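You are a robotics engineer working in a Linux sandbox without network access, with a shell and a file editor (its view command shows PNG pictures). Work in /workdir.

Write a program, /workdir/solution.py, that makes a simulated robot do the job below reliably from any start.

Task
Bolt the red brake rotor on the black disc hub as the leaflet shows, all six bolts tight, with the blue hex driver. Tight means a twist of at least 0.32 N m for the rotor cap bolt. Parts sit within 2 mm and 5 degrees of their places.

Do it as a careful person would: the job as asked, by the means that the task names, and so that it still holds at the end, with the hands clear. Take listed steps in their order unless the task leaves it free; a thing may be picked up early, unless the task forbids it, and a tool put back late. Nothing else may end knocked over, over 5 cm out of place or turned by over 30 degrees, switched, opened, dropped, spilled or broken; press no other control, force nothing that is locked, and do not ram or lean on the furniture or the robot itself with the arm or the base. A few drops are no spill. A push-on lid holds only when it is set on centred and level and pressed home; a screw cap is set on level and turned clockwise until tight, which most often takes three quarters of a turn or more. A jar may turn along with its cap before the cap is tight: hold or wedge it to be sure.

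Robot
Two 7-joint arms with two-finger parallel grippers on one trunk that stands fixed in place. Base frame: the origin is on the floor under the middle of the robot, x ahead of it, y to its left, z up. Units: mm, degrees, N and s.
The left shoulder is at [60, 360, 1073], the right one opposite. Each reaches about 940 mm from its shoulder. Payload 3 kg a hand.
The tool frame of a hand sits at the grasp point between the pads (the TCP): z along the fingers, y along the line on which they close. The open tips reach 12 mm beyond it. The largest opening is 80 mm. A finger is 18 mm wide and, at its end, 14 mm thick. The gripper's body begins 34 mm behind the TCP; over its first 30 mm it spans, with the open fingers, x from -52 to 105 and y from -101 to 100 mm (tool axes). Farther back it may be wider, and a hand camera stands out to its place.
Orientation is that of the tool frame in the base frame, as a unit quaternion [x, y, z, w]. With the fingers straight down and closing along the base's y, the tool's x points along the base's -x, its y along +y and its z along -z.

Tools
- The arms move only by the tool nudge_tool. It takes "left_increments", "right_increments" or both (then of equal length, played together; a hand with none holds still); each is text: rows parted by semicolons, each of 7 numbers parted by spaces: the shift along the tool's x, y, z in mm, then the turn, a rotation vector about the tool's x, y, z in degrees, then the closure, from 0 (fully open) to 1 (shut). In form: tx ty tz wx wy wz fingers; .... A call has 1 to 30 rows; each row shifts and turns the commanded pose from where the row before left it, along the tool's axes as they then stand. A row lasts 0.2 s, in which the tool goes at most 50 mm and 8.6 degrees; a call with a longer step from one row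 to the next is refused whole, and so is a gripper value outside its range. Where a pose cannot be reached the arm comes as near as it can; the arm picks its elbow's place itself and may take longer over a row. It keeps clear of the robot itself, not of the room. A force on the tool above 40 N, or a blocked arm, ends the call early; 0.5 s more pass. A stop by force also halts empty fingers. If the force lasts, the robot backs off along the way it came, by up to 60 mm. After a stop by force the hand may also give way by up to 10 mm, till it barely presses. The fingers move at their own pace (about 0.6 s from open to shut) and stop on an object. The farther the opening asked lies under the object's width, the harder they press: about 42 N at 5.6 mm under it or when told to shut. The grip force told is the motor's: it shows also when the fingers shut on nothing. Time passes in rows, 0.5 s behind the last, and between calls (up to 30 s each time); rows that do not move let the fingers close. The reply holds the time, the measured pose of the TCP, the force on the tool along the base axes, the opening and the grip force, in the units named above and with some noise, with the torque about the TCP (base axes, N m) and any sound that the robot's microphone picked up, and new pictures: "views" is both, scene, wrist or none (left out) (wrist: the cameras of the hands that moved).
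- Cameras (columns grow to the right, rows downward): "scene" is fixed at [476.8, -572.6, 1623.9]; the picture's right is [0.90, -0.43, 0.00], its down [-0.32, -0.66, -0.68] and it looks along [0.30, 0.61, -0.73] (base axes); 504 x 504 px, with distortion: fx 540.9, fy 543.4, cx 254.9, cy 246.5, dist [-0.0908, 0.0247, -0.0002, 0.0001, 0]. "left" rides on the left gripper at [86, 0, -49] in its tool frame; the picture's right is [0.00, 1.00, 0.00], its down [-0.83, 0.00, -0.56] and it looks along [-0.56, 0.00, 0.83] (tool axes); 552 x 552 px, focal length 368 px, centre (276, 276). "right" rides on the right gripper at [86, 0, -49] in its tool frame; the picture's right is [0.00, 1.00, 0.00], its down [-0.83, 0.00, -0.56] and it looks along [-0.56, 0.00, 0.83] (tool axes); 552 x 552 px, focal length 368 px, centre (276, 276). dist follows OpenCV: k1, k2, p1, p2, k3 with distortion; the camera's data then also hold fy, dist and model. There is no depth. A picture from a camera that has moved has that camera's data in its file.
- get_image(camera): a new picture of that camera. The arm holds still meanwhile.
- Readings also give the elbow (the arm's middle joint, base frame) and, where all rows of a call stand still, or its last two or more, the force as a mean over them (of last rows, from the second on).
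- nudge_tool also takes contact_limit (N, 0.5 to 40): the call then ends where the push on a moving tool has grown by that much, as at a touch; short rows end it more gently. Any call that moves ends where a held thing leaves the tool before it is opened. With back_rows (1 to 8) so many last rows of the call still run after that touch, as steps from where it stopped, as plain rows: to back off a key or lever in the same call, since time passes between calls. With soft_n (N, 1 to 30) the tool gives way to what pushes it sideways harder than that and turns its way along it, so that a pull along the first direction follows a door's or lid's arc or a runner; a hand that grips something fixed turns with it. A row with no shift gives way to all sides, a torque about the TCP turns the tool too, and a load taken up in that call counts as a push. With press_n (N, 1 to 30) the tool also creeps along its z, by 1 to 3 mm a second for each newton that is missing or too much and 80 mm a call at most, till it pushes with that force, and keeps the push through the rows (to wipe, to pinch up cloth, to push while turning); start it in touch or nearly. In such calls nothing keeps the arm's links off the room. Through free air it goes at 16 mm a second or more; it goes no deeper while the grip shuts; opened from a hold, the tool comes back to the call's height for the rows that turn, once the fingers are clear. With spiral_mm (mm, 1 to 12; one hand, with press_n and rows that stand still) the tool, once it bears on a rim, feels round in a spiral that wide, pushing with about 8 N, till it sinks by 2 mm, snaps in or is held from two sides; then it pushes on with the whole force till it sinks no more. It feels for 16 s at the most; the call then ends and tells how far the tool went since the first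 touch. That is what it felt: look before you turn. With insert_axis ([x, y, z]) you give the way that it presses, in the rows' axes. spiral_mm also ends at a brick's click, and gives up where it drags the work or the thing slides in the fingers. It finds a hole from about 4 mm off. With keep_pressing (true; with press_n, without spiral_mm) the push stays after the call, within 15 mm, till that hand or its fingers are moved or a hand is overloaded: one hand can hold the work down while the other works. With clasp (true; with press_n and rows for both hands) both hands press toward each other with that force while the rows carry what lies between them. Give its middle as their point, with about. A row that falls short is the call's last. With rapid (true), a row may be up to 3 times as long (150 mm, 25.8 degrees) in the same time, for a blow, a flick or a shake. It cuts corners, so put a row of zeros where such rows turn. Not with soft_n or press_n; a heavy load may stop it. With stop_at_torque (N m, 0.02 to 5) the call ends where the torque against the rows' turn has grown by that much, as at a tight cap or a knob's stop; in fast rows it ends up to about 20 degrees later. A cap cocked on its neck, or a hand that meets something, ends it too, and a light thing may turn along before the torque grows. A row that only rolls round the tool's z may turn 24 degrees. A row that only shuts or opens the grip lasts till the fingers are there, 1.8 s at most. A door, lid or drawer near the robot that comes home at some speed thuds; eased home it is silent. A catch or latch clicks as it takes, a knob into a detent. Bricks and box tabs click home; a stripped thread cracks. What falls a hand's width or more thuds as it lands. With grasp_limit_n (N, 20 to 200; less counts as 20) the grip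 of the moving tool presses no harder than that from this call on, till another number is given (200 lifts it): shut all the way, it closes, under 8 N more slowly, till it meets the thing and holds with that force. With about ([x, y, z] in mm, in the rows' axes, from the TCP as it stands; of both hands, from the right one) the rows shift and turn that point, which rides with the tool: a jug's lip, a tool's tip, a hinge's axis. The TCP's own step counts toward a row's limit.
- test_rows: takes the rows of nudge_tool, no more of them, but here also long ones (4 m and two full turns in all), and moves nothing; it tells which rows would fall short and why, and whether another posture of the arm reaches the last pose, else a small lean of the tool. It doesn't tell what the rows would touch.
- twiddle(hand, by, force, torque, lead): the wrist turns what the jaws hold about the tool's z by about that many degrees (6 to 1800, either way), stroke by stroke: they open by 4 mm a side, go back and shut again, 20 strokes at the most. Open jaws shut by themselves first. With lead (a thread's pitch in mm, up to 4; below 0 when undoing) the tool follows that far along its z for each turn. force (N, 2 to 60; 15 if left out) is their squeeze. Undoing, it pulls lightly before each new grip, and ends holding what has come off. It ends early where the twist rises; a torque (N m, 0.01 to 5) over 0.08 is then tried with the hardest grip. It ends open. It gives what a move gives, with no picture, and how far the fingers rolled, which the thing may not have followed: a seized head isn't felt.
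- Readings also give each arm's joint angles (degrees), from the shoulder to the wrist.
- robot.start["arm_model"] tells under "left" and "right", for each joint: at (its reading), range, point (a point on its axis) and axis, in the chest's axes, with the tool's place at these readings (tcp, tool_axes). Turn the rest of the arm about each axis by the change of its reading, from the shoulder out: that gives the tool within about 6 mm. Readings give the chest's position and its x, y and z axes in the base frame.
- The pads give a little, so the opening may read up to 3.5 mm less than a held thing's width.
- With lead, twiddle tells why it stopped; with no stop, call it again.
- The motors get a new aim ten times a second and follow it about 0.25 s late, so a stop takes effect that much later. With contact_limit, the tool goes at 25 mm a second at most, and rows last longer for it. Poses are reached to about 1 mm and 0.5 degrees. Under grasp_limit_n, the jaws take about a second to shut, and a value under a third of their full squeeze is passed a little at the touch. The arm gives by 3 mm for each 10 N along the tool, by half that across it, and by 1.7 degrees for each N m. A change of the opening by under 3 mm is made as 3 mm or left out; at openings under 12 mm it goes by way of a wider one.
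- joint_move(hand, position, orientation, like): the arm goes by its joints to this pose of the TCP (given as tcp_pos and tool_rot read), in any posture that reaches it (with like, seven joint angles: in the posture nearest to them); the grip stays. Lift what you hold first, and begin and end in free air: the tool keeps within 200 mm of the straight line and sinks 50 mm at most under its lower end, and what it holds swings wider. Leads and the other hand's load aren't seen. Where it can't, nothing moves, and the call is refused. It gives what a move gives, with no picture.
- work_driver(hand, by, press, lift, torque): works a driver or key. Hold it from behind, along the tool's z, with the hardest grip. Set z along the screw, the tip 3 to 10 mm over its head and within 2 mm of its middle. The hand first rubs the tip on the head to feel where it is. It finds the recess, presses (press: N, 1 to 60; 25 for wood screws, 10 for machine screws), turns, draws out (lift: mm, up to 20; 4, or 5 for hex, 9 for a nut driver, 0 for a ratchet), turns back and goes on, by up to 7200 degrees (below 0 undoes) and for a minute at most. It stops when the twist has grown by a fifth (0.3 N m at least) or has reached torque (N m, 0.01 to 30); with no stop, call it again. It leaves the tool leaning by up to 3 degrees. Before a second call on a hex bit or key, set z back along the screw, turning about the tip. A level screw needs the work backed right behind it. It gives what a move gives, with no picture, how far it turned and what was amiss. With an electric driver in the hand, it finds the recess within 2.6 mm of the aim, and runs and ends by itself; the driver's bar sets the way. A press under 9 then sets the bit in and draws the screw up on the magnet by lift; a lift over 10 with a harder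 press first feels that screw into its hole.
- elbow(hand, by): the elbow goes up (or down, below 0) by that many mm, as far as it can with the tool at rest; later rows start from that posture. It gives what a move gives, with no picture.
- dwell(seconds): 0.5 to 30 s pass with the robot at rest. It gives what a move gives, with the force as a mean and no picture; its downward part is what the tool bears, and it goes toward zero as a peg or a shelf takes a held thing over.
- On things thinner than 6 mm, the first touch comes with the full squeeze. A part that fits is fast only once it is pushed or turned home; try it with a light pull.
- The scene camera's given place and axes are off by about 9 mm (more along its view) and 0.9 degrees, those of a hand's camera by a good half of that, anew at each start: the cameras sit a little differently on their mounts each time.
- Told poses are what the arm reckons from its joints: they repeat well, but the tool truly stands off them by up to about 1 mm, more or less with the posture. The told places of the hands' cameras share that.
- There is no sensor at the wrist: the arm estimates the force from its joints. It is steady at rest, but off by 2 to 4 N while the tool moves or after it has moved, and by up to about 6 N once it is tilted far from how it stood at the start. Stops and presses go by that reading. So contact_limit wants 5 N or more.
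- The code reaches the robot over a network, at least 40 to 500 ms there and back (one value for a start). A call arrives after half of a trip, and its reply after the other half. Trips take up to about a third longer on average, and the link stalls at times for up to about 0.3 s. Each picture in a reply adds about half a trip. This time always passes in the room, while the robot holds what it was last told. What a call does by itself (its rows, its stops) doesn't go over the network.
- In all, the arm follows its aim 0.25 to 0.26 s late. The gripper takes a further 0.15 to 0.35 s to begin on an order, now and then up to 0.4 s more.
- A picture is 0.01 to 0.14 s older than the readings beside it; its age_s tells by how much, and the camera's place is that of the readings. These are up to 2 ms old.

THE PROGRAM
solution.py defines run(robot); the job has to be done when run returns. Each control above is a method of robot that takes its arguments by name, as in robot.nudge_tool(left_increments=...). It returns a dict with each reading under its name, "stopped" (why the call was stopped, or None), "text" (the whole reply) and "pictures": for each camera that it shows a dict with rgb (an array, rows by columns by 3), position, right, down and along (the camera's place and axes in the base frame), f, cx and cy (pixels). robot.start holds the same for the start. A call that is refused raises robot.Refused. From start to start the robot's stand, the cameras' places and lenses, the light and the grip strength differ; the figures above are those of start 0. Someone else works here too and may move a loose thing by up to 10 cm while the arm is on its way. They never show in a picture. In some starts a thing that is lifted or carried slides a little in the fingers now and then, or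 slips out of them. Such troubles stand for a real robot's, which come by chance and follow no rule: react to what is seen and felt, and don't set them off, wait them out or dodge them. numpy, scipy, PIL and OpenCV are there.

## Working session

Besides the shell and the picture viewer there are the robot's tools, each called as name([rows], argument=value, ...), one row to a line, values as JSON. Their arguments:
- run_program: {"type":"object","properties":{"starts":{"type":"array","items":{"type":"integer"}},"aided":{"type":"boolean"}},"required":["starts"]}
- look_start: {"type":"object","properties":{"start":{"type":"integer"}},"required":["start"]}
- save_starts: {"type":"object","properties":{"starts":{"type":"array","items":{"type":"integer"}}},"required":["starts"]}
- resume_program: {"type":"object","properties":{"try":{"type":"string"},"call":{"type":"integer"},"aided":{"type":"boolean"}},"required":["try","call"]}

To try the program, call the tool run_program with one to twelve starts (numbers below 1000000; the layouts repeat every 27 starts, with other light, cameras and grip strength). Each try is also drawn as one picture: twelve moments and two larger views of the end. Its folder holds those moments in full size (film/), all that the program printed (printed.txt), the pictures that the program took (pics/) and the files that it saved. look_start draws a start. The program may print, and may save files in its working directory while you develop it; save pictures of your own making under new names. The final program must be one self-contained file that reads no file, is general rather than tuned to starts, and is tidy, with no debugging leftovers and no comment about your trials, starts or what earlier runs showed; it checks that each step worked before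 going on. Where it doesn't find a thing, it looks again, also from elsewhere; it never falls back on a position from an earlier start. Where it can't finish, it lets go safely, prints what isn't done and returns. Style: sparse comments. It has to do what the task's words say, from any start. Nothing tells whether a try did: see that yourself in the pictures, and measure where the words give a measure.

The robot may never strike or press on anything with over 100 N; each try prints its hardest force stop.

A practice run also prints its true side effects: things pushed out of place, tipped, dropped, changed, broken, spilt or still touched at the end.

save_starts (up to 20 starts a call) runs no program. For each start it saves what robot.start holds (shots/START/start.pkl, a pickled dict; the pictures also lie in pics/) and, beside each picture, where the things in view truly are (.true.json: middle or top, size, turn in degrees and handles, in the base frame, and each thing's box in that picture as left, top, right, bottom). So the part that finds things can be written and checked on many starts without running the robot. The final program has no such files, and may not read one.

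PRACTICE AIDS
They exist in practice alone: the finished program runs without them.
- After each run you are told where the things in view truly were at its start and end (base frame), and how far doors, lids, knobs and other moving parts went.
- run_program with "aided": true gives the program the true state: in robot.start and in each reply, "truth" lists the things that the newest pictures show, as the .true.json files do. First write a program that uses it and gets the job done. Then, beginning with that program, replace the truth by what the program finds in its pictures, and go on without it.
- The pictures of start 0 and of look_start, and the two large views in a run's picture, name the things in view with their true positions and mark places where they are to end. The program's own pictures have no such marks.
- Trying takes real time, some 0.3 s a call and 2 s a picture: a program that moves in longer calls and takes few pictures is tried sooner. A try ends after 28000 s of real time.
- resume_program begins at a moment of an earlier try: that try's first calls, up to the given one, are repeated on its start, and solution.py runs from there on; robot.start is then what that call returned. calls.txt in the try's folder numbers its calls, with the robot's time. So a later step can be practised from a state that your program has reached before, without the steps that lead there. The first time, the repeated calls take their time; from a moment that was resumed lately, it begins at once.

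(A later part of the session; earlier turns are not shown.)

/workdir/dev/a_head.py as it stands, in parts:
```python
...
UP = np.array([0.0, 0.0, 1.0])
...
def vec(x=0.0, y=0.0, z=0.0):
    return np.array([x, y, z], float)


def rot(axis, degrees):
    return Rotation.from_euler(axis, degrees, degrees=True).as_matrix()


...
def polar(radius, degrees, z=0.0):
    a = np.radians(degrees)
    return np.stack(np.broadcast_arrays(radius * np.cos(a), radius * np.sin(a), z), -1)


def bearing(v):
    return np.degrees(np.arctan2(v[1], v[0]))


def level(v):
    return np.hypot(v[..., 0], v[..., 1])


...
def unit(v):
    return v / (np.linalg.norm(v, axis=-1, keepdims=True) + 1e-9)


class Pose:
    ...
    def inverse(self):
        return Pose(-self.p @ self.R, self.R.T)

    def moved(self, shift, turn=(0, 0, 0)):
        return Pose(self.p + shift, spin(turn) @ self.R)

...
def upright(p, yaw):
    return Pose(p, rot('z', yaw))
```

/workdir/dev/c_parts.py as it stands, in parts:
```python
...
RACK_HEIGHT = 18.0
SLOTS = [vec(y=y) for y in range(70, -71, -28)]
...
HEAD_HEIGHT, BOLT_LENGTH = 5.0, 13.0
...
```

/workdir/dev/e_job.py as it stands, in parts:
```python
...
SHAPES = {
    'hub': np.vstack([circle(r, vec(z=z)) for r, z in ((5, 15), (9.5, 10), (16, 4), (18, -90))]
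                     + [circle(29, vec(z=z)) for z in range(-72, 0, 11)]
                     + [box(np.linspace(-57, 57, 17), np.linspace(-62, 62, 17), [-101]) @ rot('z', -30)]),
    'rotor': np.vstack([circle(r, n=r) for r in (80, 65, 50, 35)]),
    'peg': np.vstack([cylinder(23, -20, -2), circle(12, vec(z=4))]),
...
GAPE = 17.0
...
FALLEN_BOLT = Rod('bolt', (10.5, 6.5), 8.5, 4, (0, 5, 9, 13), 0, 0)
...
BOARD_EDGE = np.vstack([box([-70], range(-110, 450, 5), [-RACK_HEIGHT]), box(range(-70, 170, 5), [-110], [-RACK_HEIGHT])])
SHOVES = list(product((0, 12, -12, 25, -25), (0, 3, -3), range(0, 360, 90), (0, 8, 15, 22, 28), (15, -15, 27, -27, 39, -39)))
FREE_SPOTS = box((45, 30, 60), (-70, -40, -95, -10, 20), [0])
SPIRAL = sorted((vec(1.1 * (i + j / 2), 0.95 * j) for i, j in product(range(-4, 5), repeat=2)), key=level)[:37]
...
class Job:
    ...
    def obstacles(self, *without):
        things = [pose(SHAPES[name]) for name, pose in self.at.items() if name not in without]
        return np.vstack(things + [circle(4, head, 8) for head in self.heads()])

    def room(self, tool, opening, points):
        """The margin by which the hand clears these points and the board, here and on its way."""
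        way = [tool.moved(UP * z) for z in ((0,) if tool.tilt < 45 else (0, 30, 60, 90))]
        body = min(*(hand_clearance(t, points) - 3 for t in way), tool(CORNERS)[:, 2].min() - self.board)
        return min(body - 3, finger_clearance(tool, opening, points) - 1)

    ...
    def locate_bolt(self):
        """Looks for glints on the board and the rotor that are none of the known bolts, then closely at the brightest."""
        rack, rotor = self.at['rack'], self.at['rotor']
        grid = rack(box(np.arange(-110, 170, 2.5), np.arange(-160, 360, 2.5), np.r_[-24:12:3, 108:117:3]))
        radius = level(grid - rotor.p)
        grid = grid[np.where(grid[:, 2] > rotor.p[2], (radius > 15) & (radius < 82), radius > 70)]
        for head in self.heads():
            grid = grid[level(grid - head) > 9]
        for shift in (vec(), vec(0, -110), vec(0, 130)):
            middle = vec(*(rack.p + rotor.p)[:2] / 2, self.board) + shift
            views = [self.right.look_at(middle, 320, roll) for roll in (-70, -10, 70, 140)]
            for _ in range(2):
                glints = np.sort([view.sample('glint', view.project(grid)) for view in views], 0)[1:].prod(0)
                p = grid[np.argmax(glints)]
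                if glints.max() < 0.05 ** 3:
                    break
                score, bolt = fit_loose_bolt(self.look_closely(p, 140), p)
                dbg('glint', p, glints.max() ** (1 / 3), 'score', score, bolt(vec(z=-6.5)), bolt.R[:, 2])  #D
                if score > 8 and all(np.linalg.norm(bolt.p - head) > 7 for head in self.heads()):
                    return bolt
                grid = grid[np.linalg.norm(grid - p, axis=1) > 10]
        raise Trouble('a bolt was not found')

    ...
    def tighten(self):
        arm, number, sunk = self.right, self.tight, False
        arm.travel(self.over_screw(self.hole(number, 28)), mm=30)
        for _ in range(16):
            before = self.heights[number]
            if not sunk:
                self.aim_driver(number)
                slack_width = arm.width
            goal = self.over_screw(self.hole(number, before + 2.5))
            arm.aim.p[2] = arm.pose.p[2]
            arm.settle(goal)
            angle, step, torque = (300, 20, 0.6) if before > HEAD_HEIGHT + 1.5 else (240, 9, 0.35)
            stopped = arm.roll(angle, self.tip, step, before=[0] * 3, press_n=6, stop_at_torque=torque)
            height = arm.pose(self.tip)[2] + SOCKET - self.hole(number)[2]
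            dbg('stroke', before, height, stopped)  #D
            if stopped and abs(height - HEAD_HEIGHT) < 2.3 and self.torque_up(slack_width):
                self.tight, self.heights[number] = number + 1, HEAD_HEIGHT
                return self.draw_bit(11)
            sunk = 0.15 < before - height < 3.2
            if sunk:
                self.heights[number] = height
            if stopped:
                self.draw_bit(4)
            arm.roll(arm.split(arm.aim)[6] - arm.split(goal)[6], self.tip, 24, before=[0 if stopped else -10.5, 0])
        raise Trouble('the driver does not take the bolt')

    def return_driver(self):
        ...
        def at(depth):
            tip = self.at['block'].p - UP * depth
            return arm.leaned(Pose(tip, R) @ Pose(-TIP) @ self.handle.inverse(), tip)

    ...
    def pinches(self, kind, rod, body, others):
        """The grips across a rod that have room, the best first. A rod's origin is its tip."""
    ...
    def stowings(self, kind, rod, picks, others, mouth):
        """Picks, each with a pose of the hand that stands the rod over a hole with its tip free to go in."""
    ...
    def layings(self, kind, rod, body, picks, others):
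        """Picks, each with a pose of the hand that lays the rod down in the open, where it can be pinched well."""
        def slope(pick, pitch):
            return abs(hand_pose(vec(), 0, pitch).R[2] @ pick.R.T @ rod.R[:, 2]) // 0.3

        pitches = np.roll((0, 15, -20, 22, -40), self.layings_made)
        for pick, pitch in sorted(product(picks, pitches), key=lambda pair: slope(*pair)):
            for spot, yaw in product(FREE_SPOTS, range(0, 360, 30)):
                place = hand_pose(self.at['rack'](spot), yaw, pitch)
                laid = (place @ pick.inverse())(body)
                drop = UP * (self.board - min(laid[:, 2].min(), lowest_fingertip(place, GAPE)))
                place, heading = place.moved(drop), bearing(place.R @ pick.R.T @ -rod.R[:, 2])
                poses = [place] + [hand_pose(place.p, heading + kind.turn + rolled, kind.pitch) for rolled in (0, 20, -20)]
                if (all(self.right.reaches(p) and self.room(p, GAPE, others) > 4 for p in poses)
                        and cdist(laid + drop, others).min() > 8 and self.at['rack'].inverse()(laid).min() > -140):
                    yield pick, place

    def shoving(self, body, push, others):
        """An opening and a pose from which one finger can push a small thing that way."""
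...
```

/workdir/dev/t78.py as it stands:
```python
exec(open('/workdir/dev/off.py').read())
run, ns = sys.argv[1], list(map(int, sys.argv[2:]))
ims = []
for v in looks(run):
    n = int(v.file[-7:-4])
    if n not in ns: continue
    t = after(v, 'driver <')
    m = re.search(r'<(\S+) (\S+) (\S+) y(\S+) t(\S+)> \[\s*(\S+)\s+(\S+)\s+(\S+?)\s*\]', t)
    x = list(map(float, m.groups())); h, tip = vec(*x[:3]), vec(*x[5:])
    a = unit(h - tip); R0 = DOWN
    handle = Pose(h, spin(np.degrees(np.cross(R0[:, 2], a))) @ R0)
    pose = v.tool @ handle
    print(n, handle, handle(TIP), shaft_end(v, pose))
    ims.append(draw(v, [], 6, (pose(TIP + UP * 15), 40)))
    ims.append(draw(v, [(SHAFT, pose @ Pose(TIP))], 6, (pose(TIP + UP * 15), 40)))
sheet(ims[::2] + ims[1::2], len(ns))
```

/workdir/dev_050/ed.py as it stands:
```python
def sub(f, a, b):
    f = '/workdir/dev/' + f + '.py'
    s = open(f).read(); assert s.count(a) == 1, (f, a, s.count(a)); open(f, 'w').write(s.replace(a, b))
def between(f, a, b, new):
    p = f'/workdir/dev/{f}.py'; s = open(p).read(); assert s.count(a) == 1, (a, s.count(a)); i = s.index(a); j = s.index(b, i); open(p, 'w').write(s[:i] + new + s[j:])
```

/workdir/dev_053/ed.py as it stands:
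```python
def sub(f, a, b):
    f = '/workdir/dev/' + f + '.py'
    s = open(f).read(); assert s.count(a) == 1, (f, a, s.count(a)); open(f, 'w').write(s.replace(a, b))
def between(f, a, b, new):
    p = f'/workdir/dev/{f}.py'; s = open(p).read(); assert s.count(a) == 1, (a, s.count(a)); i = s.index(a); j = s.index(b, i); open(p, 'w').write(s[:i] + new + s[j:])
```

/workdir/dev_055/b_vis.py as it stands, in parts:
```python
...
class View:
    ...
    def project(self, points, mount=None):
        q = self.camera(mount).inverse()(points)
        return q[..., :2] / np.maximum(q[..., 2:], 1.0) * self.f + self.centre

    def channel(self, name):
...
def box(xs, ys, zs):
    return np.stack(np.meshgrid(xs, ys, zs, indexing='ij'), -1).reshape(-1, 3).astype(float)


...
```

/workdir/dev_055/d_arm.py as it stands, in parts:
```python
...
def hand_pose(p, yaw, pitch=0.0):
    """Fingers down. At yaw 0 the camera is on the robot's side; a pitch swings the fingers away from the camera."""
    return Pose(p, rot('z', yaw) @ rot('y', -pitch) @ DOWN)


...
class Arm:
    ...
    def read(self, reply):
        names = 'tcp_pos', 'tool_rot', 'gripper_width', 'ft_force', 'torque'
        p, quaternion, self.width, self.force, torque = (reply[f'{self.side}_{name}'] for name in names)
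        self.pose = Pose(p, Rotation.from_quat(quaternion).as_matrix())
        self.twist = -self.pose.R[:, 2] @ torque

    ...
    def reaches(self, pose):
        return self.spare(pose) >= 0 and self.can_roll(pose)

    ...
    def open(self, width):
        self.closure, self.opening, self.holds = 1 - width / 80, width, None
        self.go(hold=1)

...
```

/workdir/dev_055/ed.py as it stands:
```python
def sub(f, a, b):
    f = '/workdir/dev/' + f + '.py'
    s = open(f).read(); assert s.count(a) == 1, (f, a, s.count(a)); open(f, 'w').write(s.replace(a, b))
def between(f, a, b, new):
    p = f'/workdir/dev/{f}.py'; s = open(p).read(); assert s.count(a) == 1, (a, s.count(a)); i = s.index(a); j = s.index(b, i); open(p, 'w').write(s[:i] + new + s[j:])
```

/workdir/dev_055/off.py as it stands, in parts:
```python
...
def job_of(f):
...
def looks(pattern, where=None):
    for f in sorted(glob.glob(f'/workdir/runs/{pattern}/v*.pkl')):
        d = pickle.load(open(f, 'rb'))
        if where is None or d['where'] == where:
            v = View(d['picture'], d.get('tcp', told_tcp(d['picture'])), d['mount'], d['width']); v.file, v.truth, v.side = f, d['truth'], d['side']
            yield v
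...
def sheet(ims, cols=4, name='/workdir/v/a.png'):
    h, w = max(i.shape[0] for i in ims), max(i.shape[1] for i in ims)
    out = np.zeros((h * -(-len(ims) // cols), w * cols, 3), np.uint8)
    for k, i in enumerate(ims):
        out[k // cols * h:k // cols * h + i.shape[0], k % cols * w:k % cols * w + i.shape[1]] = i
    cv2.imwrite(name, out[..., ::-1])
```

```bash
cd /workdir; awk '$1>=415 && $1<=431' runs/056_start201/trace.txt | grep -v "seen" | cut -c1-200; python3 dev/t78.py 056_start201 60 61 62 63 64; awk '$1>=471 && $1<=483' runs/056_start204/trace.txt | cut -c1-200
```

```text
 415  969.5     r go 4 <709.40 19.00 1056.90 y35.38 t0.23> e [ 0.44 -0.24 -0.6 ] f [0.60 -0.70 -1.50] tw -0.07 w 17.00 g 20.90  
 416  971.4     r go 5 <704.60 9.20 1056.20 y35.02 t0.11> e [ 0.88  0.53 -0.7 ] f [-0.70 -0.70 -0.80] tw -0.03 w 17.00 g 21.00  
 417  971.4     look 61 e [ 0.88  0.53 -0.7 ] [0.02 0.07 0.13]
 417  971.4 driver <0.27 0.04 -1.10 y-180.00 t0.24> [  0.74  -0.06 112.6 ]
 418  973.9     r go 3 <703.90 8.20 1056.30 y35.02 t0.11> e [ 0.01 -0.65  0.29] f [-1.00 -2.30 -0.40] tw -0.06 w 17.00 g 21.00  
 419  975.4     r go 3 <704.60 9.00 1056.10 y35.02 t0.11> e [0.71 0.15 0.09] f [-1.20 -2.10 -0.30] tw 0.01 w 17.00 g 20.80  
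 420  976.9     r go 3 <704.60 9.00 1056.10 y35.02 t0.11> e [0.71 0.15 0.09] f [-1.20 -2.00 -0.30] tw -0.00 w 17.00 g 21.10  
 421  982.0     r roll 18 <704.20 7.90 1050.40 y94.46 t0.16> e [-0.74 -0.77 -5.65] f [-0.90 -2.20 5.80] tw -0.03 w 17.00 g 21.10  
 421  982.0 stroke 10.00 10.09 False
 422  986.1     r roll 15 <702.60 8.90 1057.00 y34.33 t0.46> e [-1.65 -0.03 -9.55] f [-0.10 -2.20 -0.50] tw 0.05 w 17.00 g 20.80  
 423  987.4     r go 2 <702.70 8.50 1052.20 y34.70 t0.47> e [-1.44 -0.4  -9.31] f [-1.40 -0.60 -0.30] tw 0.16 w 17.00 g 20.50  
 424  989.2     r go 5 <708.70 19.80 1052.30 y35.17 t0.23> e [-0.82  0.28 -9.21] f [0.90 -0.40 -0.40] tw -0.13 w 17.00 g 21.00  
 425  989.2     look 62 e [-0.82  0.28 -9.21] [ 0.04 -0.22 -0.11]
 425  989.2 driver <0.92 0.11 -1.32 y-180.00 t1.35> [ -1.6    1.04 112.35]
 426  993.1     r go 14 <709.50 21.00 1043.60 y35.17 t0.16> e [0. 0. 0.] f [1.10 0.20 0.00] tw 0.33 w 17.00 g 21.30 stopped in row 10 (right hand): the force on the tool changed by as much as was aske
 427  994.7     r go 5 <709.30 20.90 1043.60 y35.17 t0.16> e [0. 0. 0.] f [0.90 0.20 -0.30] tw 0.35 w 17.00 g 20.90 stopped in row 4 (right hand): the force on the tool changed by as much as was asked
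 427  994.7 felt tip [-1.21 -1.01  0.35]
 428  996.4     r go 4 <710.00 21.50 1057.20 y35.17 t0.16> e [-0.79 -0.26 -0.04] f [0.40 -0.30 -1.40] tw -0.20 w 17.00 g 21.40  
 429  998.3     r go 5 <704.10 11.10 1057.00 y35.17 t0.16> e [-1.01 -0.22  0.4 ] f [-0.40 -0.40 -0.70] tw -0.01 w 17.00 g 21.50  
 430  998.3     look 63 e [-1.01 -0.22  0.4 ] [ 0.06 -0.21  0.35]
 430  998.3 driver <0.44 0.07 -1.33 y-179.99 t2.57> [ -4.63   0.66 112.25]
 430  998.3 ##### TROUBLE the driver has slid in the fingers
 430  998.3 ===== trouble
60 <0.38 0.01 -1.14 y-180.00 t0.28> [  0.92  -0.12 112.56] -3.5
61 <0.27 0.04 -1.10 y-180.00 t0.24> [  0.74  -0.06 112.6 ] 0.25
62 <0.92 0.11 -1.32 y-179.99 t1.35> [ -1.6    1.04 112.35] -0.25
63 <0.44 0.07 -1.33 y-179.99 t2.57> [ -4.63   0.66 112.26] 0.0
64 <0.54 0.10 -1.79 y-180.00 t3.20> [ -5.81   0.39 111.73] 0.25
 471 1010.9     look 92 e [0.01 1.27 0.5 ] [ 0.39 -0.28  0.23]
 471 1010.9 seen rotor <705.63 1.64 931.78 y-32.38 t0.00> 0.72 moved [ 0.11  0.12 -0.01] tried 0
 471 1010.9 seen bolt <723.29 -11.48 941.78 y0.00 t0.00> 0.47 moved [-0.27 -0.38  0.  ] tried 0
 471 1010.9 ===== start_bolt
 471 1010.9 plan 8 3.50 11.85 <739.69 -128.37 840.72 y-69.73 t8.00> <684.00 -8.27 950.71 y24.62 t8.00>
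 472 1012.5     r go 1 <723.50 -9.60 972.80 y-36.83 t0.36> e [0.   0.64 0.25] f [0.10 -0.10 -0.20] tw 0.03 w 13.20 g 0.10  
 473 1015.5     r go 11 <739.60 -127.40 857.50 y-69.67 t7.82> e [-0.09  0.97  0.78] f [0.50 -0.90 0.70] tw -0.03 w 13.20 g 0.10  
 474 1015.5     look 93 e [-0.09  0.97  0.78] [-0.11 -0.05  0.1 ]
 474 1015.5 seen rack <741.10 -200.30 826.79 y0.39 t0.00> 0.80 moved [ 0.45 -0.25  0.  ] tried 0
 474 1015.5 seen bolt <740.55 -130.30 831.79 y0.00 t0.00> 0.65 moved [-0.08  0.01  0.  ] tried 0
 475 1017.7     r go 4 <740.50 -128.00 844.10 y-69.67 t7.82> e [0.57 0.61 0.38] f [0.90 0.10 1.30] tw 0.11 w 13.20 g 0.10  
 476 1020.3     r go 11 <740.20 -128.00 840.60 y-69.68 t7.76> e [0. 0. 0.] f [0.60 0.90 2.50] tw 0.12 w 13.20 g 0.40 stopped in row 9 (right hand): the force on the tool changed by as much as was aske
 477 1022.2     r go 7 <739.90 -128.30 840.60 y-69.68 t7.76> e [0. 0. 0.] f [0.50 1.40 2.00] tw 0.10 w 13.20 g 0.10 stopped in row 6 (right hand): the force on the tool changed by as much as was asked
 477 1022.2 felt [-0.03  0.31 -0.12]
 478 1023.4     r go 1 <739.60 -128.00 841.90 y-69.65 t8.03> e [-0.3  0.3  0.5] f [0.30 1.50 1.40] tw 0.08 w 13.20 g 0.20  
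 479 1024.8     r go 1 <739.70 -128.10 841.90 y-69.72 t8.03> e [-0.2  0.2  0.5] f [0.60 1.50 1.60] tw 0.05 w 6.70 g 30.90  
 480 1025.8     r go 1 <739.70 -128.10 841.90 y-69.72 t8.03> e [-0.2  0.2  0.5] f [0.70 1.60 1.60] tw 0.06 w 6.70 g 31.10  
 481 1027.6     r go 5 <739.80 -128.40 854.10 y-69.72 t8.03> e [-0.1 -0.1 -0.3] f [-0.30 -1.10 1.20] tw -0.09 w 6.70 g 31.60  
 481 1027.6 ===== take_bolt
 482 1030.6     r go 20 <721.20 -84.40 979.80 y-25.66 t5.40> e [0. 0. 0.] f [1.00 -0.20 1.40] tw -0.02 w 0.00 g 23.70 stopped in row 11 (right hand): the held thing left the tool; the commanded pose i
 482 1030.6 ##### TROUBLE the bolt is not in the fingers
 482 1030.6 ===== trouble
```

View /workdir/v/a.png

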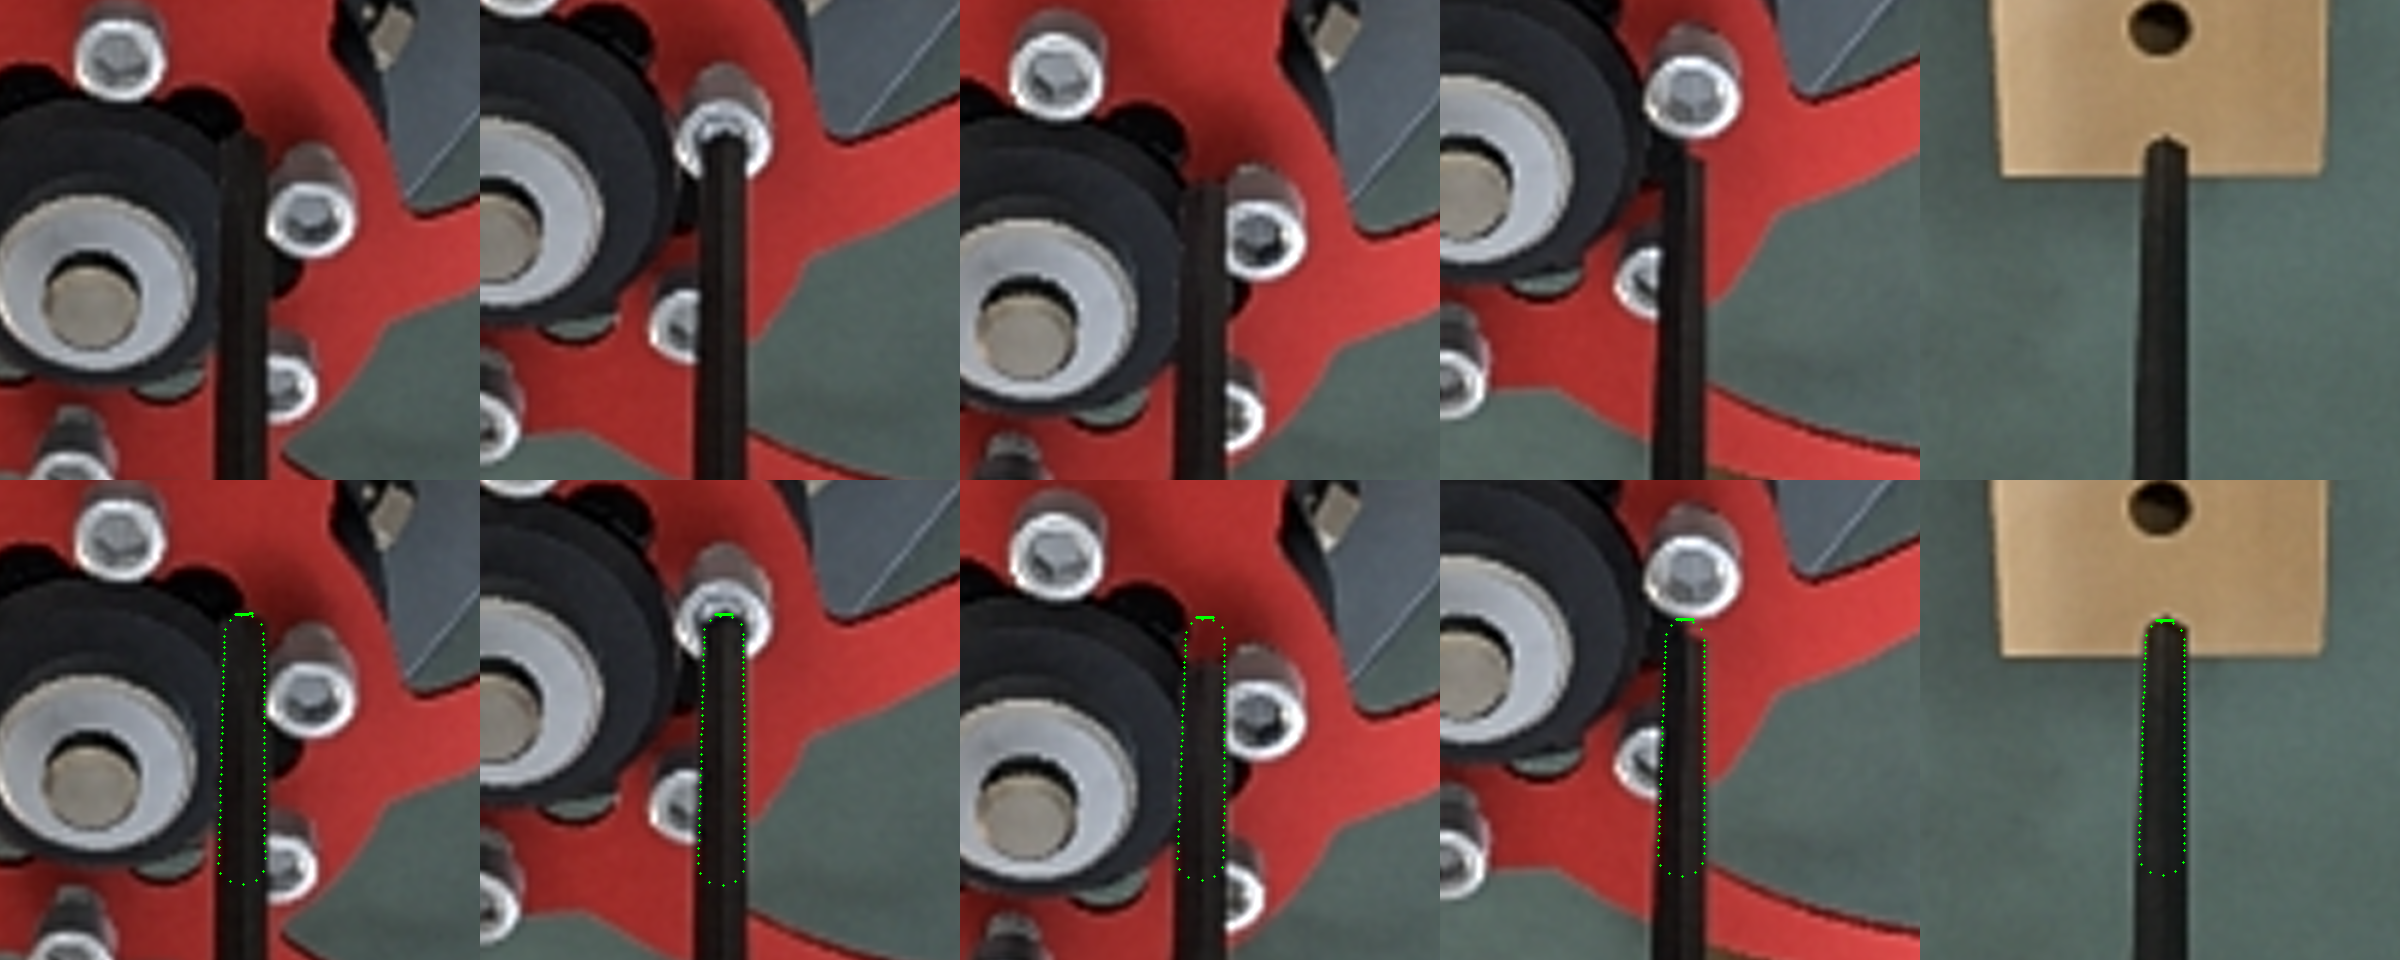

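```bash
cd /workdir; python3 - <<'EOF'
exec(open('/workdir/dev/ed.py').read())
sub('e_job', """            before = self.heights[number]
            if not sunk:""", """            before, arm.aim.p[2] = self.heights[number], arm.pose.p[2]
            if not sunk:""")
EOF
cat > dev/t80.py <<'EOF'
exec(open('/workdir/dev/off.py').read())
import time
job = job_of('runs/056_start204/state_0586_trouble.pkl')
axis = unit(vec(0.78, -0.54, 0.31)); R = rot('z', bearing(axis)) @ rot('y', np.degrees(np.arccos(axis[2])))
bolt = Pose([736.37, -110.69, 812.05], R) @ Pose(UP * 6.5)
rack = job.at['rack']
print(job.at, job.slots, job.board)
rod, body, others = bolt @ Pose(-UP * BOLT_LENGTH), bolt(SHAPES['bolt']), np.vstack([job.obstacles('bolt'), rack(BOARD_EDGE)])
picks = job.pinches(FALLEN_BOLT, rod, body, others)
print(picks, [p.inverse() @ rod for p in picks])
print('stow', list(islice(job.stowings(FALLEN_BOLT, rod, picks, others, rack(SLOTS[0])), 3)))
print('lay', list(islice(job.layings(FALLEN_BOLT, rod, body, picks, others), 3)))
for length in (12, 25, 55):
  for way in range(0, 360, 15):
    push = polar(length, way); t = time.time()
    print(length, way, len(job.pinches(FALLEN_BOLT, rod.moved(push), body + push, others)), job.shoving(body, push, others), '%.1f' % (time.time() - t), flush=True)
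EOF
timeout 550 python3 dev/t80.py; grep -n "test_rows" runs/056_start204/calls.txt | sed -n 1,20p | cut -c1-200
```

```text
{'rotor': <705.70 1.80 931.53 y-32.38 t0.00>, 'peg': <810.34 140.50 838.79 y-9.89 t0.00>, 'rack': <740.44 -199.32 826.79 y-0.07 t0.00>, 'driver': <849.29 -219.14 922.44 y-90.15 t0.00>, 'block': <850.18 -219.50 848.74 y-0.28 t0.00>, 'hub': <705.70 1.80 929.53 y-32.38 t0.00>} [] 808.7857320059893
[<735.04 -107.88 821.88 y-64.70 t15.00>, <735.55 -108.96 822.45 y-64.70 t22.00>] [<0.90 3.09 12.02 y-17.07 t59.13>, <1.47 3.09 12.80 y-14.39 t53.39>]
stow []
lay []
12 0 0 None 1.7
12 15 0 None 1.7
12 30 0 None 1.7
12 45 0 None 1.7
12 60 1 None 1.7
12 75 2 None 1.6
12 90 2 None 1.8
12 105 2 None 1.9
12 120 1 None 1.9
12 135 1 None 1.7
12 150 0 None 1.8
12 165 0 None 1.7
12 180 0 None 1.6
12 195 2 None 1.6
12 210 2 None 1.7
12 225 0 None 1.8
12 240 0 None 1.8
12 255 0 None 1.9
12 270 0 None 1.8
12 285 0 None 1.9
12 300 0 None 1.8
12 315 0 None 1.8
12 330 0 None 1.8
12 345 0 None 1.8
25 0 0 None 1.8
25 15 0 None 1.8
25 30 0 None 1.9
25 45 1 None 1.7
25 60 2 None 1.8
25 75 0 None 1.7
25 90 0 None 1.8
25 105 0 None 1.5
25 120 0 None 1.5
25 135 0 None 1.6
25 150 0 None 1.8
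25 165 0 None 1.8
25 180 1 None 1.9
25 195 0 None 1.8
25 210 0 None 1.7
25 225 0 None 1.6
25 240 0 None 1.4
25 255 0 None 1.3
25 270 0 None 1.4
25 285 0 None 1.3
25 300 0 None 1.3
25 315 0 None 1.4
25 330 0 None 1.5
25 345 0 None 1.5
55 0 1 None 1.5
55 15 0 None 1.5
55 30 0 None 1.5
55 45 0 None 1.2
55 60 0 None 1.1
55 75 0 None 1.1
55 90 0 None 1.0
55 105 0 None 1.2
55 120 0 None 1.5
55 135 0 None 1.4
55 150 0 None 1.5
55 165 0 None 1.5
55 180 1 None 1.5
55 195 1 None 1.5
55 210 4 None 1.5
55 225 8 None 1.5
55 240 2 None 1.4
55 255 0 None 1.3
55 270 0 None 1.3
55 285 0 None 1.3
55 300 0 None 1.3
55 315 1 None 1.3
55 330 0 None 1.2
55 345 1 None 1.2
63:63 133.8 s test_rows
118:118 229.4 s test_rows
168:168 320.0 s test_rows
```

```bash
cd /workdir; grep -n "before, arm.aim" dev/e_job.py; cat > dev/t81.py <<'EOF'
exec(open('/workdir/dev/off.py').read())
for s in (200, 201, 202, 203, 204):
    job = job_of(sorted(glob.glob(f'runs/056_start{s}/state_*return_driver.pkl'))[0])
    rack = job.at['rack']; others = np.vstack([job.obstacles(), rack(BOARD_EDGE)])
    print(s, job.at['hub'], rack, rack.inverse()(job.at['hub'].p), rack.inverse()(job.at['block'].p))
    for x in (60, 45, 30, -30, -45, -100, -130):
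        row = []
        for y in (-150, -95, -70, -40, -10, 20, 50):
            p = rack(vec(x, y, 12 - RACK_HEIGHT))
            ok = [job.right.reaches(h) and job.room(h, GAPE, others) > 4 for h in (hand_pose(p, yaw) for yaw in range(0, 360, 10))]
            row.append(sum(ok[i - 2] and ok[i] and ok[(i + 2) % 36] for i in range(36)))
        print('  ', x, row)
EOF
python3 dev/t81.py
```

```text
614:            before, arm.aim.p[2] = self.heights[number], arm.pose.p[2]
200 <649.99 47.37 929.41 y-30.20 t0.00> <689.15 -149.76 826.50 y0.03 t0.00> [-39.05 197.16 102.91] [110.28 -19.21  21.19]
   60 [np.int64(7), np.int64(0), np.int64(0), np.int64(0), np.int64(0), np.int64(0), np.int64(0)]
   45 [np.int64(11), np.int64(0), np.int64(0), np.int64(0), np.int64(0), np.int64(0), np.int64(0)]
   30 [np.int64(27), np.int64(0), np.int64(0), np.int64(0), np.int64(0), np.int64(0), np.int64(0)]
   -30 [np.int64(27), np.int64(0), np.int64(0), np.int64(0), np.int64(0), np.int64(0), np.int64(0)]
   -45 [np.int64(27), np.int64(0), np.int64(5), np.int64(6), np.int64(6), np.int64(0), np.int64(0)]
   -100 [np.int64(27), np.int64(26), np.int64(26), np.int64(27), np.int64(27), np.int64(6), np.int64(0)]
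   -130 [np.int64(27), np.int64(26), np.int64(27), np.int64(27), np.int64(27), np.int64(26), np.int64(3)]
201 <685.33 20.20 929.24 y-30.37 t0.00> <588.83 -150.29 826.67 y-0.06 t0.00> [ 96.32 170.59 102.57] [111.24 -20.1   21.14]
   60 [np.int64(7), np.int64(0), np.int64(0), np.int64(0), np.int64(0), np.int64(0), np.int64(0)]
   45 [np.int64(11), np.int64(0), np.int64(0), np.int64(0), np.int64(0), np.int64(0), np.int64(0)]
   30 [np.int64(27), np.int64(0), np.int64(0), np.int64(0), np.int64(0), np.int64(0), np.int64(0)]
   -30 [np.int64(27), np.int64(0), np.int64(0), np.int64(0), np.int64(0), np.int64(0), np.int64(0)]
   -45 [np.int64(27), np.int64(0), np.int64(6), np.int64(6), np.int64(6), np.int64(6), np.int64(2)]
   -100 [np.int64(27), np.int64(26), np.int64(27), np.int64(27), np.int64(26), np.int64(27), np.int64(27)]
   -130 [np.int64(27), np.int64(27), np.int64(27), np.int64(26), np.int64(27), np.int64(27), np.int64(26)]
202 <698.56 35.32 929.89 y-30.07 t0.00> <640.78 -150.35 826.14 y-0.13 t0.00> [ 57.35 185.81 103.75] [109.75 -19.32  22.08]
   60 [np.int64(7), np.int64(0), np.int64(0), np.int64(0), np.int64(0), np.int64(0), np.int64(0)]
   45 [np.int64(9), np.int64(0), np.int64(0), np.int64(0), np.int64(0), np.int64(0), np.int64(0)]
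   30 [np.int64(21), np.int64(0), np.int64(0), np.int64(0), np.int64(0), np.int64(0), np.int64(0)]
   -30 [np.int64(27), np.int64(0), np.int64(0), np.int64(0), np.int64(0), np.int64(0), np.int64(0)]
   -45 [np.int64(27), np.int64(0), np.int64(5), np.int64(6), np.int64(6), np.int64(4), np.int64(0)]
   -100 [np.int64(27), np.int64(26), np.int64(27), np.int64(27), np.int64(26), np.int64(27), np.int64(27)]
   -130 [np.int64(27), np.int64(26), np.int64(27), np.int64(27), np.int64(26), np.int64(27), np.int64(27)]
203 <735.69 -30.42 929.97 y-29.78 t0.00> <639.72 -200.32 826.80 y0.02 t0.00> [ 96.01 169.87 103.17] [110.6  -20.25  21.38]
   60 [np.int64(7), np.int64(0), np.int64(0), np.int64(0), np.int64(0), np.int64(0), np.int64(0)]
   45 [np.int64(11), np.int64(0), np.int64(0), np.int64(0), np.int64(0), np.int64(0), np.int64(0)]
   30 [np.int64(27), np.int64(0), np.int64(0), np.int64(0), np.int64(0), np.int64(0), np.int64(0)]
   -30 [np.int64(27), np.int64(0), np.int64(0), np.int64(0), np.int64(0), np.int64(0), np.int64(0)]
   -45 [np.int64(27), np.int64(0), np.int64(5), np.int64(5), np.int64(6), np.int64(6), np.int64(1)]
   -100 [np.int64(27), np.int64(27), np.int64(27), np.int64(26), np.int64(27), np.int64(27), np.int64(26)]
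   -130 [np.int64(27), np.int64(27), np.int64(27), np.int64(26), np.int64(27), np.int64(27), np.int64(26)]
204 <706.14 0.64 930.07 y-31.66 t0.00> <739.76 -199.94 826.79 y-0.00 t0.00> [-33.64 200.58 103.28] [110.42 -19.55  21.96]
   60 [np.int64(7), np.int64(0), np.int64(0), np.int64(0), np.int64(0), np.int64(0), np.int64(0)]
   45 [np.int64(9), np.int64(0), np.int64(0), np.int64(0), np.int64(0), np.int64(0), np.int64(0)]
   30 [np.int64(21), np.int64(0), np.int64(0), np.int64(0), np.int64(0), np.int64(0), np.int64(0)]
   -30 [np.int64(27), np.int64(0), np.int64(0), np.int64(0), np.int64(0), np.int64(0), np.int64(0)]
   -45 [np.int64(27), np.int64(0), np.int64(5), np.int64(5), np.int64(5), np.int64(0), np.int64(0)]
   -100 [np.int64(27), np.int64(27), np.int64(27), np.int64(27), np.int64(26), np.int64(7), np.int64(2)]
   -130 [np.int64(27), np.int64(27), np.int64(27), np.int64(26), np.int64(27), np.int64(27), np.int64(4)]
```

```bash
cd /workdir; ls runs/056_start204/ runs/056_start204/film | head -40 | tr '\n' ' '; cat > dev/t82.py <<'EOF'
exec(open('/workdir/dev/off.py').read())
job = job_of('runs/056_start204/state_0586_trouble.pkl')
rack = job.at['rack']
vs = list(looks('056_start204'))
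ims = []
for z in (800,):
    acc, n = 0, 0
    for v in vs[:9] + vs[-20:]:
        axis = np.arange(-450, 451, 1.0)
        grid = np.dstack([*np.meshgrid(axis, axis), np.zeros((len(axis),) * 2)]) + vec(rack.p[0], rack.p[1] + 150, z)
        uv = v.project(grid).astype(np.float32)
        im = cv2.remap(v.rgb, uv[..., 0], uv[..., 1], cv2.INTER_LINEAR); free = cv2.remap(v.channel('free'), uv[..., 0], uv[..., 1], cv2.INTER_LINEAR) > .99
        ims.append(np.where(free[..., None], im, np.nan))
    im = np.nan_to_num(np.nanmedian(np.float16(ims), 0)).astype(np.uint8)
for k in range(-400, 401, 50):
    cv2.line(im, (450 + k, 0), (450 + k, 8), (255, 255, 0)); cv2.putText(im, str(k), (440 + k, 22), 0, .35, (255, 255, 0))
    cv2.line(im, (0, 300 + k), (8, 300 + k), (255, 255, 0)); cv2.putText(im, str(k), (10, 304 + k), 0, .35, (255, 255, 0))
sheet([im], 1)
EOF
python3 dev/t82.py 2>&1 | tail -3
```

```text
runs/056_start204/: calls.txt film film.png pics printed.txt solution.py state_0039_survey.pkl state_0056_move_hub.pkl state_0070_trouble.pkl state_0111_survey.pkl state_0120_trouble.pkl state_0161_survey.pkl state_0199_mount_rotor.pkl state_0209_take_bolt.pkl state_0220_start_bolt.pkl state_0230_take_bolt.pkl state_0241_start_bolt.pkl state_0251_take_bolt.pkl state_0263_start_bolt.pkl state_0271_take_driver.pkl state_0314_tighten.pkl state_0365_tighten.pkl state_0410_tighten.pkl state_0421_return_driver.pkl state_0431_take_bolt.pkl state_0441_start_bolt.pkl state_0451_take_bolt.pkl state_0471_start_bolt.pkl state_0481_take_bolt.pkl state_0482_trouble.pkl state_0518_survey.pkl state_0534_trouble.pkl state_0570_survey.pkl state_0586_trouble.pkl state_0622_survey.pkl state_0638_trouble.pkl state_0674_survey.pkl state_0690_trouble.pkl state_0726_survey.pkl /workdir/dev/t82.py:14: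 RuntimeWarning: All-NaN slice encountered
  im = np.nan_to_num(np.nanmedian(np.float16(ims), 0)).astype(np.uint8)
```

View /workdir/v/a.png

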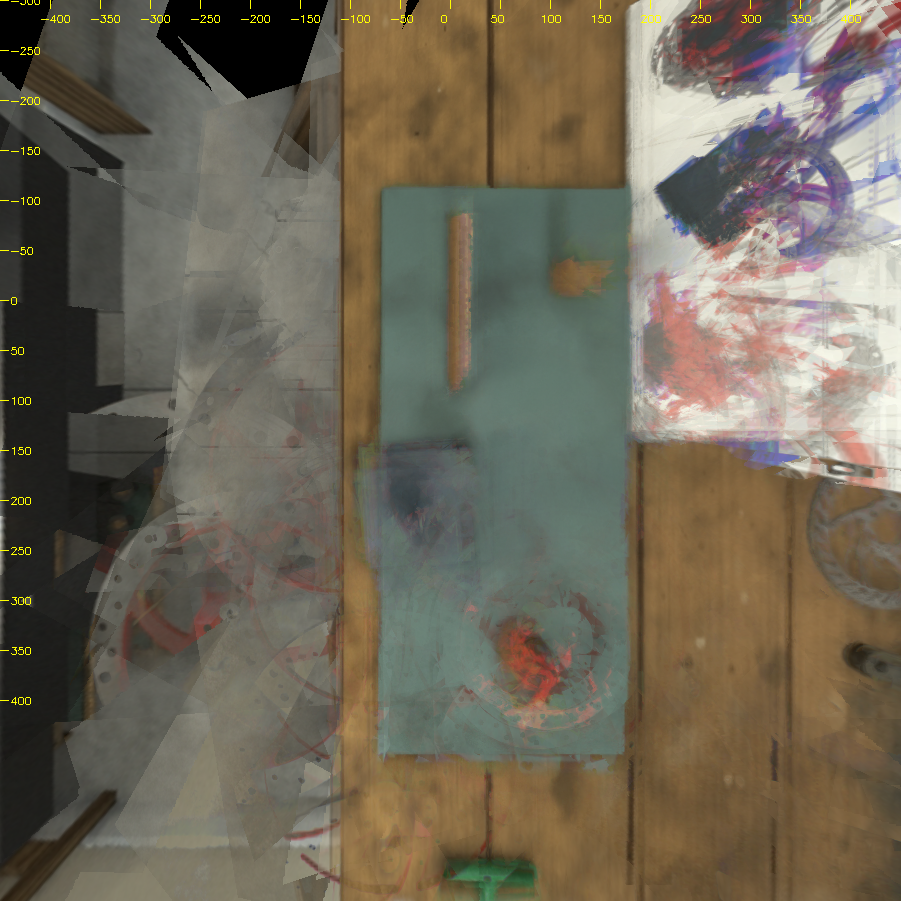

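```bash
cd /workdir; python3 - <<'EOF'
exec(open('/workdir/dev/ed.py').read())
sub('e_job', "FREE_SPOTS = box((45, 30, 60), (-70, -40, -95, -10, 20), [0])", "FREE_SPOTS = [*box((45, 30, 60), (-70, -40, -10, 20), [-RACK_HEIGHT]), vec(20, -150, -RACK_HEIGHT - 9)]")
sub('e_job', """            for spot, yaw in product(FREE_SPOTS, range(0, 360, 30)):
                place = hand_pose(self.at['rack'](spot), yaw, pitch)
""", """            for spot, yaw in product(self.at['rack'](FREE_SPOTS), range(0, 360, 30)):
                place = hand_pose(spot, yaw, pitch)
""")
sub('e_job', "drop = UP * (self.board - min(", "drop = UP * (spot[2] - min(")
sub('e_job', "self.at['rack'].inverse()(laid).min() > -140):", "self.at['rack'].inverse()(laid)[:, 0].min() > -60):")
sub('e_job', "np.arange(-160, 360, 2.5)", "np.arange(-200, 360, 2.5)")
EOF
cat > dev/t83.py <<'EOF'
exec(open('/workdir/dev/off.py').read())
import time
rng = np.random.default_rng(int(sys.argv[1]))
for s in map(int, sys.argv[2:]):
    job = job_of(sorted(glob.glob(f'runs/056_start{s}/state_*return_driver.pkl'))[0])
    rack, hub = job.at['rack'], job.at['hub']
    others = np.vstack([job.obstacles(), rack(BOARD_EDGE)])
    res = []
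    while len(res) < 25:
        p = rack(vec(rng.uniform(-65, 110), rng.uniform(-30, 260), 3.2 - RACK_HEIGHT))
        q = rack.inverse()(p)
        if abs(q[0]) < 14 and abs(q[1]) < 89 or level(p - hub.p) < 36: continue
        d = abs(upright(hub.p, hub.yaw + 30).inverse()(p))
        if d[0] < 54 and d[1] < 59: p[2] += 20
        elif d[0] < 64 and d[1] < 69: continue
        bolt = Pose(p, rot('z', rng.uniform(0, 360)) @ rot('y', 76)) @ Pose(UP * 6.5)
        rod, body = bolt @ Pose(-UP * BOLT_LENGTH), bolt(SHAPES['bolt'])
        t = time.time()
        picks = job.pinches(FALLEN_BOLT, rod, body, others)
        r = 'STOW' if next(job.stowings(FALLEN_BOLT, rod, picks, others, rack(SLOTS[-1])), None) else 'LAY' if next(job.layings(FALLEN_BOLT, rod, body, picks, others), None) else None
        if not r:
            low = others[abs(others[:, 2] - p[2] - 8) < 11]
            def is_free(push):
                x, y, _ = rack.inverse()(p + push)
                return x > -55 and abs(y + 110) > 15 and cdist(np.linspace(p, p + push)[:, :2], low[:, :2]).min(initial=9) > 3
            r = 'SHOVE' if any(job.shoving(body, push, others) for push in filter(is_free, (polar(25, way) for way in range(0, 360, 30)))) else 'NONE'
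        res.append(r)
        if r in ('SHOVE', 'NONE'): print(s, r, q[:2].round(), (p - hub.p).round(), 'r %.0f' % level(p - hub.p), len(picks), '%.0f s' % (time.time() - t), flush=True)
    print(s, {k: res.count(k) for k in set(res)}, flush=True)
EOF
(timeout 560 python3 dev/t83.py 0 204 200 202 > /tmp/a.txt 2>&1 &  timeout 560 python3 dev/t83.py 1 203 201 209 > /tmp/b.txt 2>&1; wait); cat /tmp/a.txt /tmp/b.txt
```

```text
204 SHOVE [46. 48.] [  80. -152. -118.] r 172 0 0 s
204 NONE [ 95. 146.] [ 128.  -55. -118.] r 140 0 12 s
204 SHOVE [ 78. -29.] [ 111. -230. -118.] r 255 0 1 s
204 NONE [ 48. 148.] [  82.  -52. -118.] r 97 0 13 s
204 NONE [110. 254.] [ 143.   54. -118.] r 153 0 13 s
204 NONE [ 49. 170.] [  82.  -31. -118.] r 88 0 14 s
204 NONE [ 91. 241.] [ 124.   40. -118.] r 131 0 14 s
204 SHOVE [35. 63.] [  69. -137. -118.] r 153 0 0 s
204 NONE [91. 36.] [ 124. -165. -118.] r 206 0 15 s
204 SHOVE [73. 39.] [ 106. -161. -118.] r 193 0 3 s
204 NONE [ 14. 201.] [ 47.   0. -98.] r 47 0 0 s
204 NONE [-13. 165.] [ 21. -36. -98.] r 41 0 2 s
204 NONE [100.  76.] [ 133. -125. -118.] r 183 0 16 s
204 NONE [ 45. 239.] [  79.   38. -118.] r 88 0 9 s
204 NONE [102. 115.] [ 136.  -86. -118.] r 160 0 15 s
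204 NONE [ 44. 259.] [  77.   58. -118.] r 97 0 11 s
204 NONE [ 16. 190.] [ 49. -11. -98.] r 50 0 0 s
204 NONE [  8. 183.] [ 41. -18. -98.] r 45 0 0 s
204 NONE [98.  3.] [ 132. -197. -118.] r 237 0 11 s
204 NONE [ 97. 251.] [ 131.   50. -118.] r 140 0 12 s
204 {'SHOVE': 4, 'NONE': 16, 'LAY': 4, 'STOW': 1}
200 NONE [ 86. 255.] [ 125.   57. -118.] r 138 0 12 s
200 NONE [-39. 252.] [  0.  55. -98.] r 55 0 7 s
200 NONE [ 75. 238.] [ 114.   41. -118.] r 121 0 12 s
200 SHOVE [ 43. -22.] [  82. -219. -118.] r 234 0 0 s
200 SHOVE [104. 133.] [ 143.  -64. -118.] r 157 0 12 s
200 SHOVE [-25.   6.] [  14. -191. -118.] r 192 0 0 s
200 SHOVE [33. 54.] [  72. -143. -118.] r 161 0 1 s
200 SHOVE [ 78. 152.] [ 117.  -45. -118.] r 126 0 12 s
200 NONE [ 39. 216.] [  78.   19. -118.] r 80 0 10 s
200 NONE [  6. 234.] [ 45.  37. -98.] r 58 0 9 s
200 NONE [100.   7.] [ 139. -190. -118.] r 236 0 8 s
200 SHOVE [71. 60.] [ 110. -138. -118.] r 176 0 2 s
200 NONE [ 86. 226.] [ 125.   28. -118.] r 128 0 13 s
200 NONE [ 89. 206.] [ 128.    8. -118.] r 128 0 13 s
200 NONE [103. 238.] [ 142.   41. -118.] r 148 0 14 s
200 NONE [86. 42.] [ 125. -155. -118.] r 199 0 14 s
200 NONE [ 52. 177.] [  91.  -20. -118.] r 93 0 15 s
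200 {'NONE': 11, 'LAY': 8, 'SHOVE': 6}
202 NONE [  4. 234.] [-53.  48. -99.] r 72 0 3 s
202 NONE [106. 141.] [ 49. -45. -99.] r 66 0 0 s
202 SHOVE [-32. 165.] [ -90.  -21. -119.] r 92 0 4 s
202 NONE [ 36. 145.] [-21. -41. -99.] r 46 0 0 s
202 SHOVE [62. -5.] [   4. -190. -119.] r 190 0 1 s
202 NONE [ 88. 107.] [  30.  -79. -119.] r 85 0 11 s
202 NONE [ 69. 235.] [ 12.  50. -99.] r 51 0 2 s
202 NONE [ 46. 114.] [ -12.  -72. -119.] r 73 0 9 s
202 NONE [53. 62.] [  -5. -124. -119.] r 124 0 15 s
202 SHOVE [73. -3.] [  15. -189. -119.] r 190 0 2 s
202 SHOVE [-30. 204.] [ -88.   19. -119.] r 90 0 3 s
202 NONE [108.  23.] [  50. -163. -119.] r 170 0 13 s
202 NONE [ 75. 110.] [  18.  -76. -119.] r 78 0 11 s
202 NONE [ 95. -11.] [  37. -197. -119.] r 200 0 0 s
202 NONE [109. 197.] [ 52.  11. -99.] r 53 0 0 s
202 NONE [  9. 224.] [-48.  39. -99.] r 62 0 0 s
202 NONE [75. 63.] [  17. -122. -119.] r 124 0 13 s
202 {'NONE': 13, 'LAY': 7, 'SHOVE': 4, 'STOW': 1}
203 SHOVE [ 25. 246.] [ -71.   76. -118.] r 104 0 1 s
203 NONE [101.  60.] [   5. -109. -118.] r 110 0 12 s
203 NONE [80. 89.] [ -16.  -81. -118.] r 83 0 10 s
203 SHOVE [14.  9.] [ -82. -161. -118.] r 181 0 4 s
203 SHOVE [-29.  46.] [-125. -124. -118.] r 176 0 0 s
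203 NONE [105. 120.] [  9. -50. -98.] r 51 0 11 s
203 NONE [ 44. 195.] [-52.  25. -98.] r 58 0 12 s
203 NONE [ 96. -19.] [  -0. -188. -118.] r 188 0 0 s
203 SHOVE [ 15. -12.] [ -81. -182. -118.] r 199 0 4 s
203 NONE [ 24. 188.] [ -72.   18. -118.] r 74 0 11 s
203 NONE [73. 26.] [ -23. -144. -118.] r 146 0 16 s
203 NONE [ 86. 224.] [-10.  54. -98.] r 55 0 12 s
203 NONE [ 61. 212.] [-35.  42. -98.] r 55 0 11 s
203 NONE [104.  14.] [   8. -156. -118.] r 156 0 11 s
203 NONE [92. 93.] [  -4.  -77. -118.] r 77 0 11 s
203 NONE [ 80. 227.] [-16.  57. -98.] r 59 0 11 s
203 {'SHOVE': 4, 'NONE': 12, 'LAY': 9}
201 SHOVE [ 80. -12.] [ -16. -182. -117.] r 183 0 2 s
201 SHOVE [56. 22.] [ -40. -149. -117.] r 154 0 0 s
201 NONE [ 62. 160.] [-34. -11. -97.] r 36 0 10 s
201 NONE [77. 69.] [ -20. -101. -117.] r 103 0 13 s
201 SHOVE [-20.  -9.] [-117. -179. -117.] r 214 0 0 s
201 NONE [62. 76.] [ -34.  -95. -117.] r 101 0 14 s
201 NONE [ 71. 199.] [-26.  29. -97.] r 39 0 8 s
201 NONE [ 56. 115.] [-41. -55. -97.] r 69 0 10 s
201 NONE [ 24. 198.] [ -73.   27. -117.] r 78 0 10 s
201 NONE [ 70. 122.] [-27. -48. -97.] r 55 0 10 s
201 NONE [104.  86.] [   7.  -84. -117.] r 84 0 9 s
201 NONE [83.  6.] [ -13. -164. -117.] r 165 0 12 s
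201 NONE [82. 83.] [ -14.  -87. -117.] r 89 0 12 s
201 NONE [ 44. 171.] [-52.   1. -97.] r 52 0 10 s
201 NONE [100.  28.] [   3. -142. -117.] r 142 0 14 s
201 {'LAY': 9, 'NONE': 12, 'STOW': 1, 'SHOVE': 3}
209 SHOVE [68. 74.] [ 103. -127. -118.] r 163 0 3 s
209 NONE [105.  53.] [ 140. -148. -118.] r 204 0 13 s
209 NONE [ 93. -25.] [ 128. -226. -118.] r 260 0 0 s
209 NONE [110.  46.] [ 145. -155. -118.] r 212 0 14 s
209 NONE [ 41. 204.] [  76.    3. -118.] r 77 0 12 s
209 SHOVE [-60. 100.] [ -25. -101. -118.] r 104 0 0 s
209 SHOVE [18.  7.] [  53. -194. -118.] r 201 0 4 s
209 SHOVE [33. 82.] [  69. -118. -118.] r 137 0 0 s
209 NONE [ 41. 220.] [  76.   19. -118.] r 79 0 10 s
209 SHOVE [40. 53.] [  75. -148. -118.] r 166 0 1 s
209 NONE [ 30. 194.] [  65.   -6. -118.] r 65 0 8 s
209 NONE [ 53. 135.] [  88.  -65. -118.] r 110 0 15 s
209 NONE [102.  15.] [ 137. -186. -118.] r 231 0 11 s
209 NONE [ 14. 248.] [ 49.  47. -98.] r 68 0 0 s
209 NONE [ 74. 165.] [ 110.  -36. -118.] r 116 0 13 s
209 NONE [ 99. -23.] [ 134. -224. -118.] r 262 0 2 s
209 SHOVE [40. 46.] [  75. -155. -118.] r 173 0 0 s
209 SHOVE [-15.  -2.] [  20. -202. -118.] r 203 0 0 s
209 NONE [ 49. 146.] [  84.  -55. -118.] r 101 0 12 s
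209 NONE [ 10. 169.] [ 46. -32. -98.] r 56 0 0 s
209 {'SHOVE': 7, 'NONE': 13, 'LAY': 5}
```

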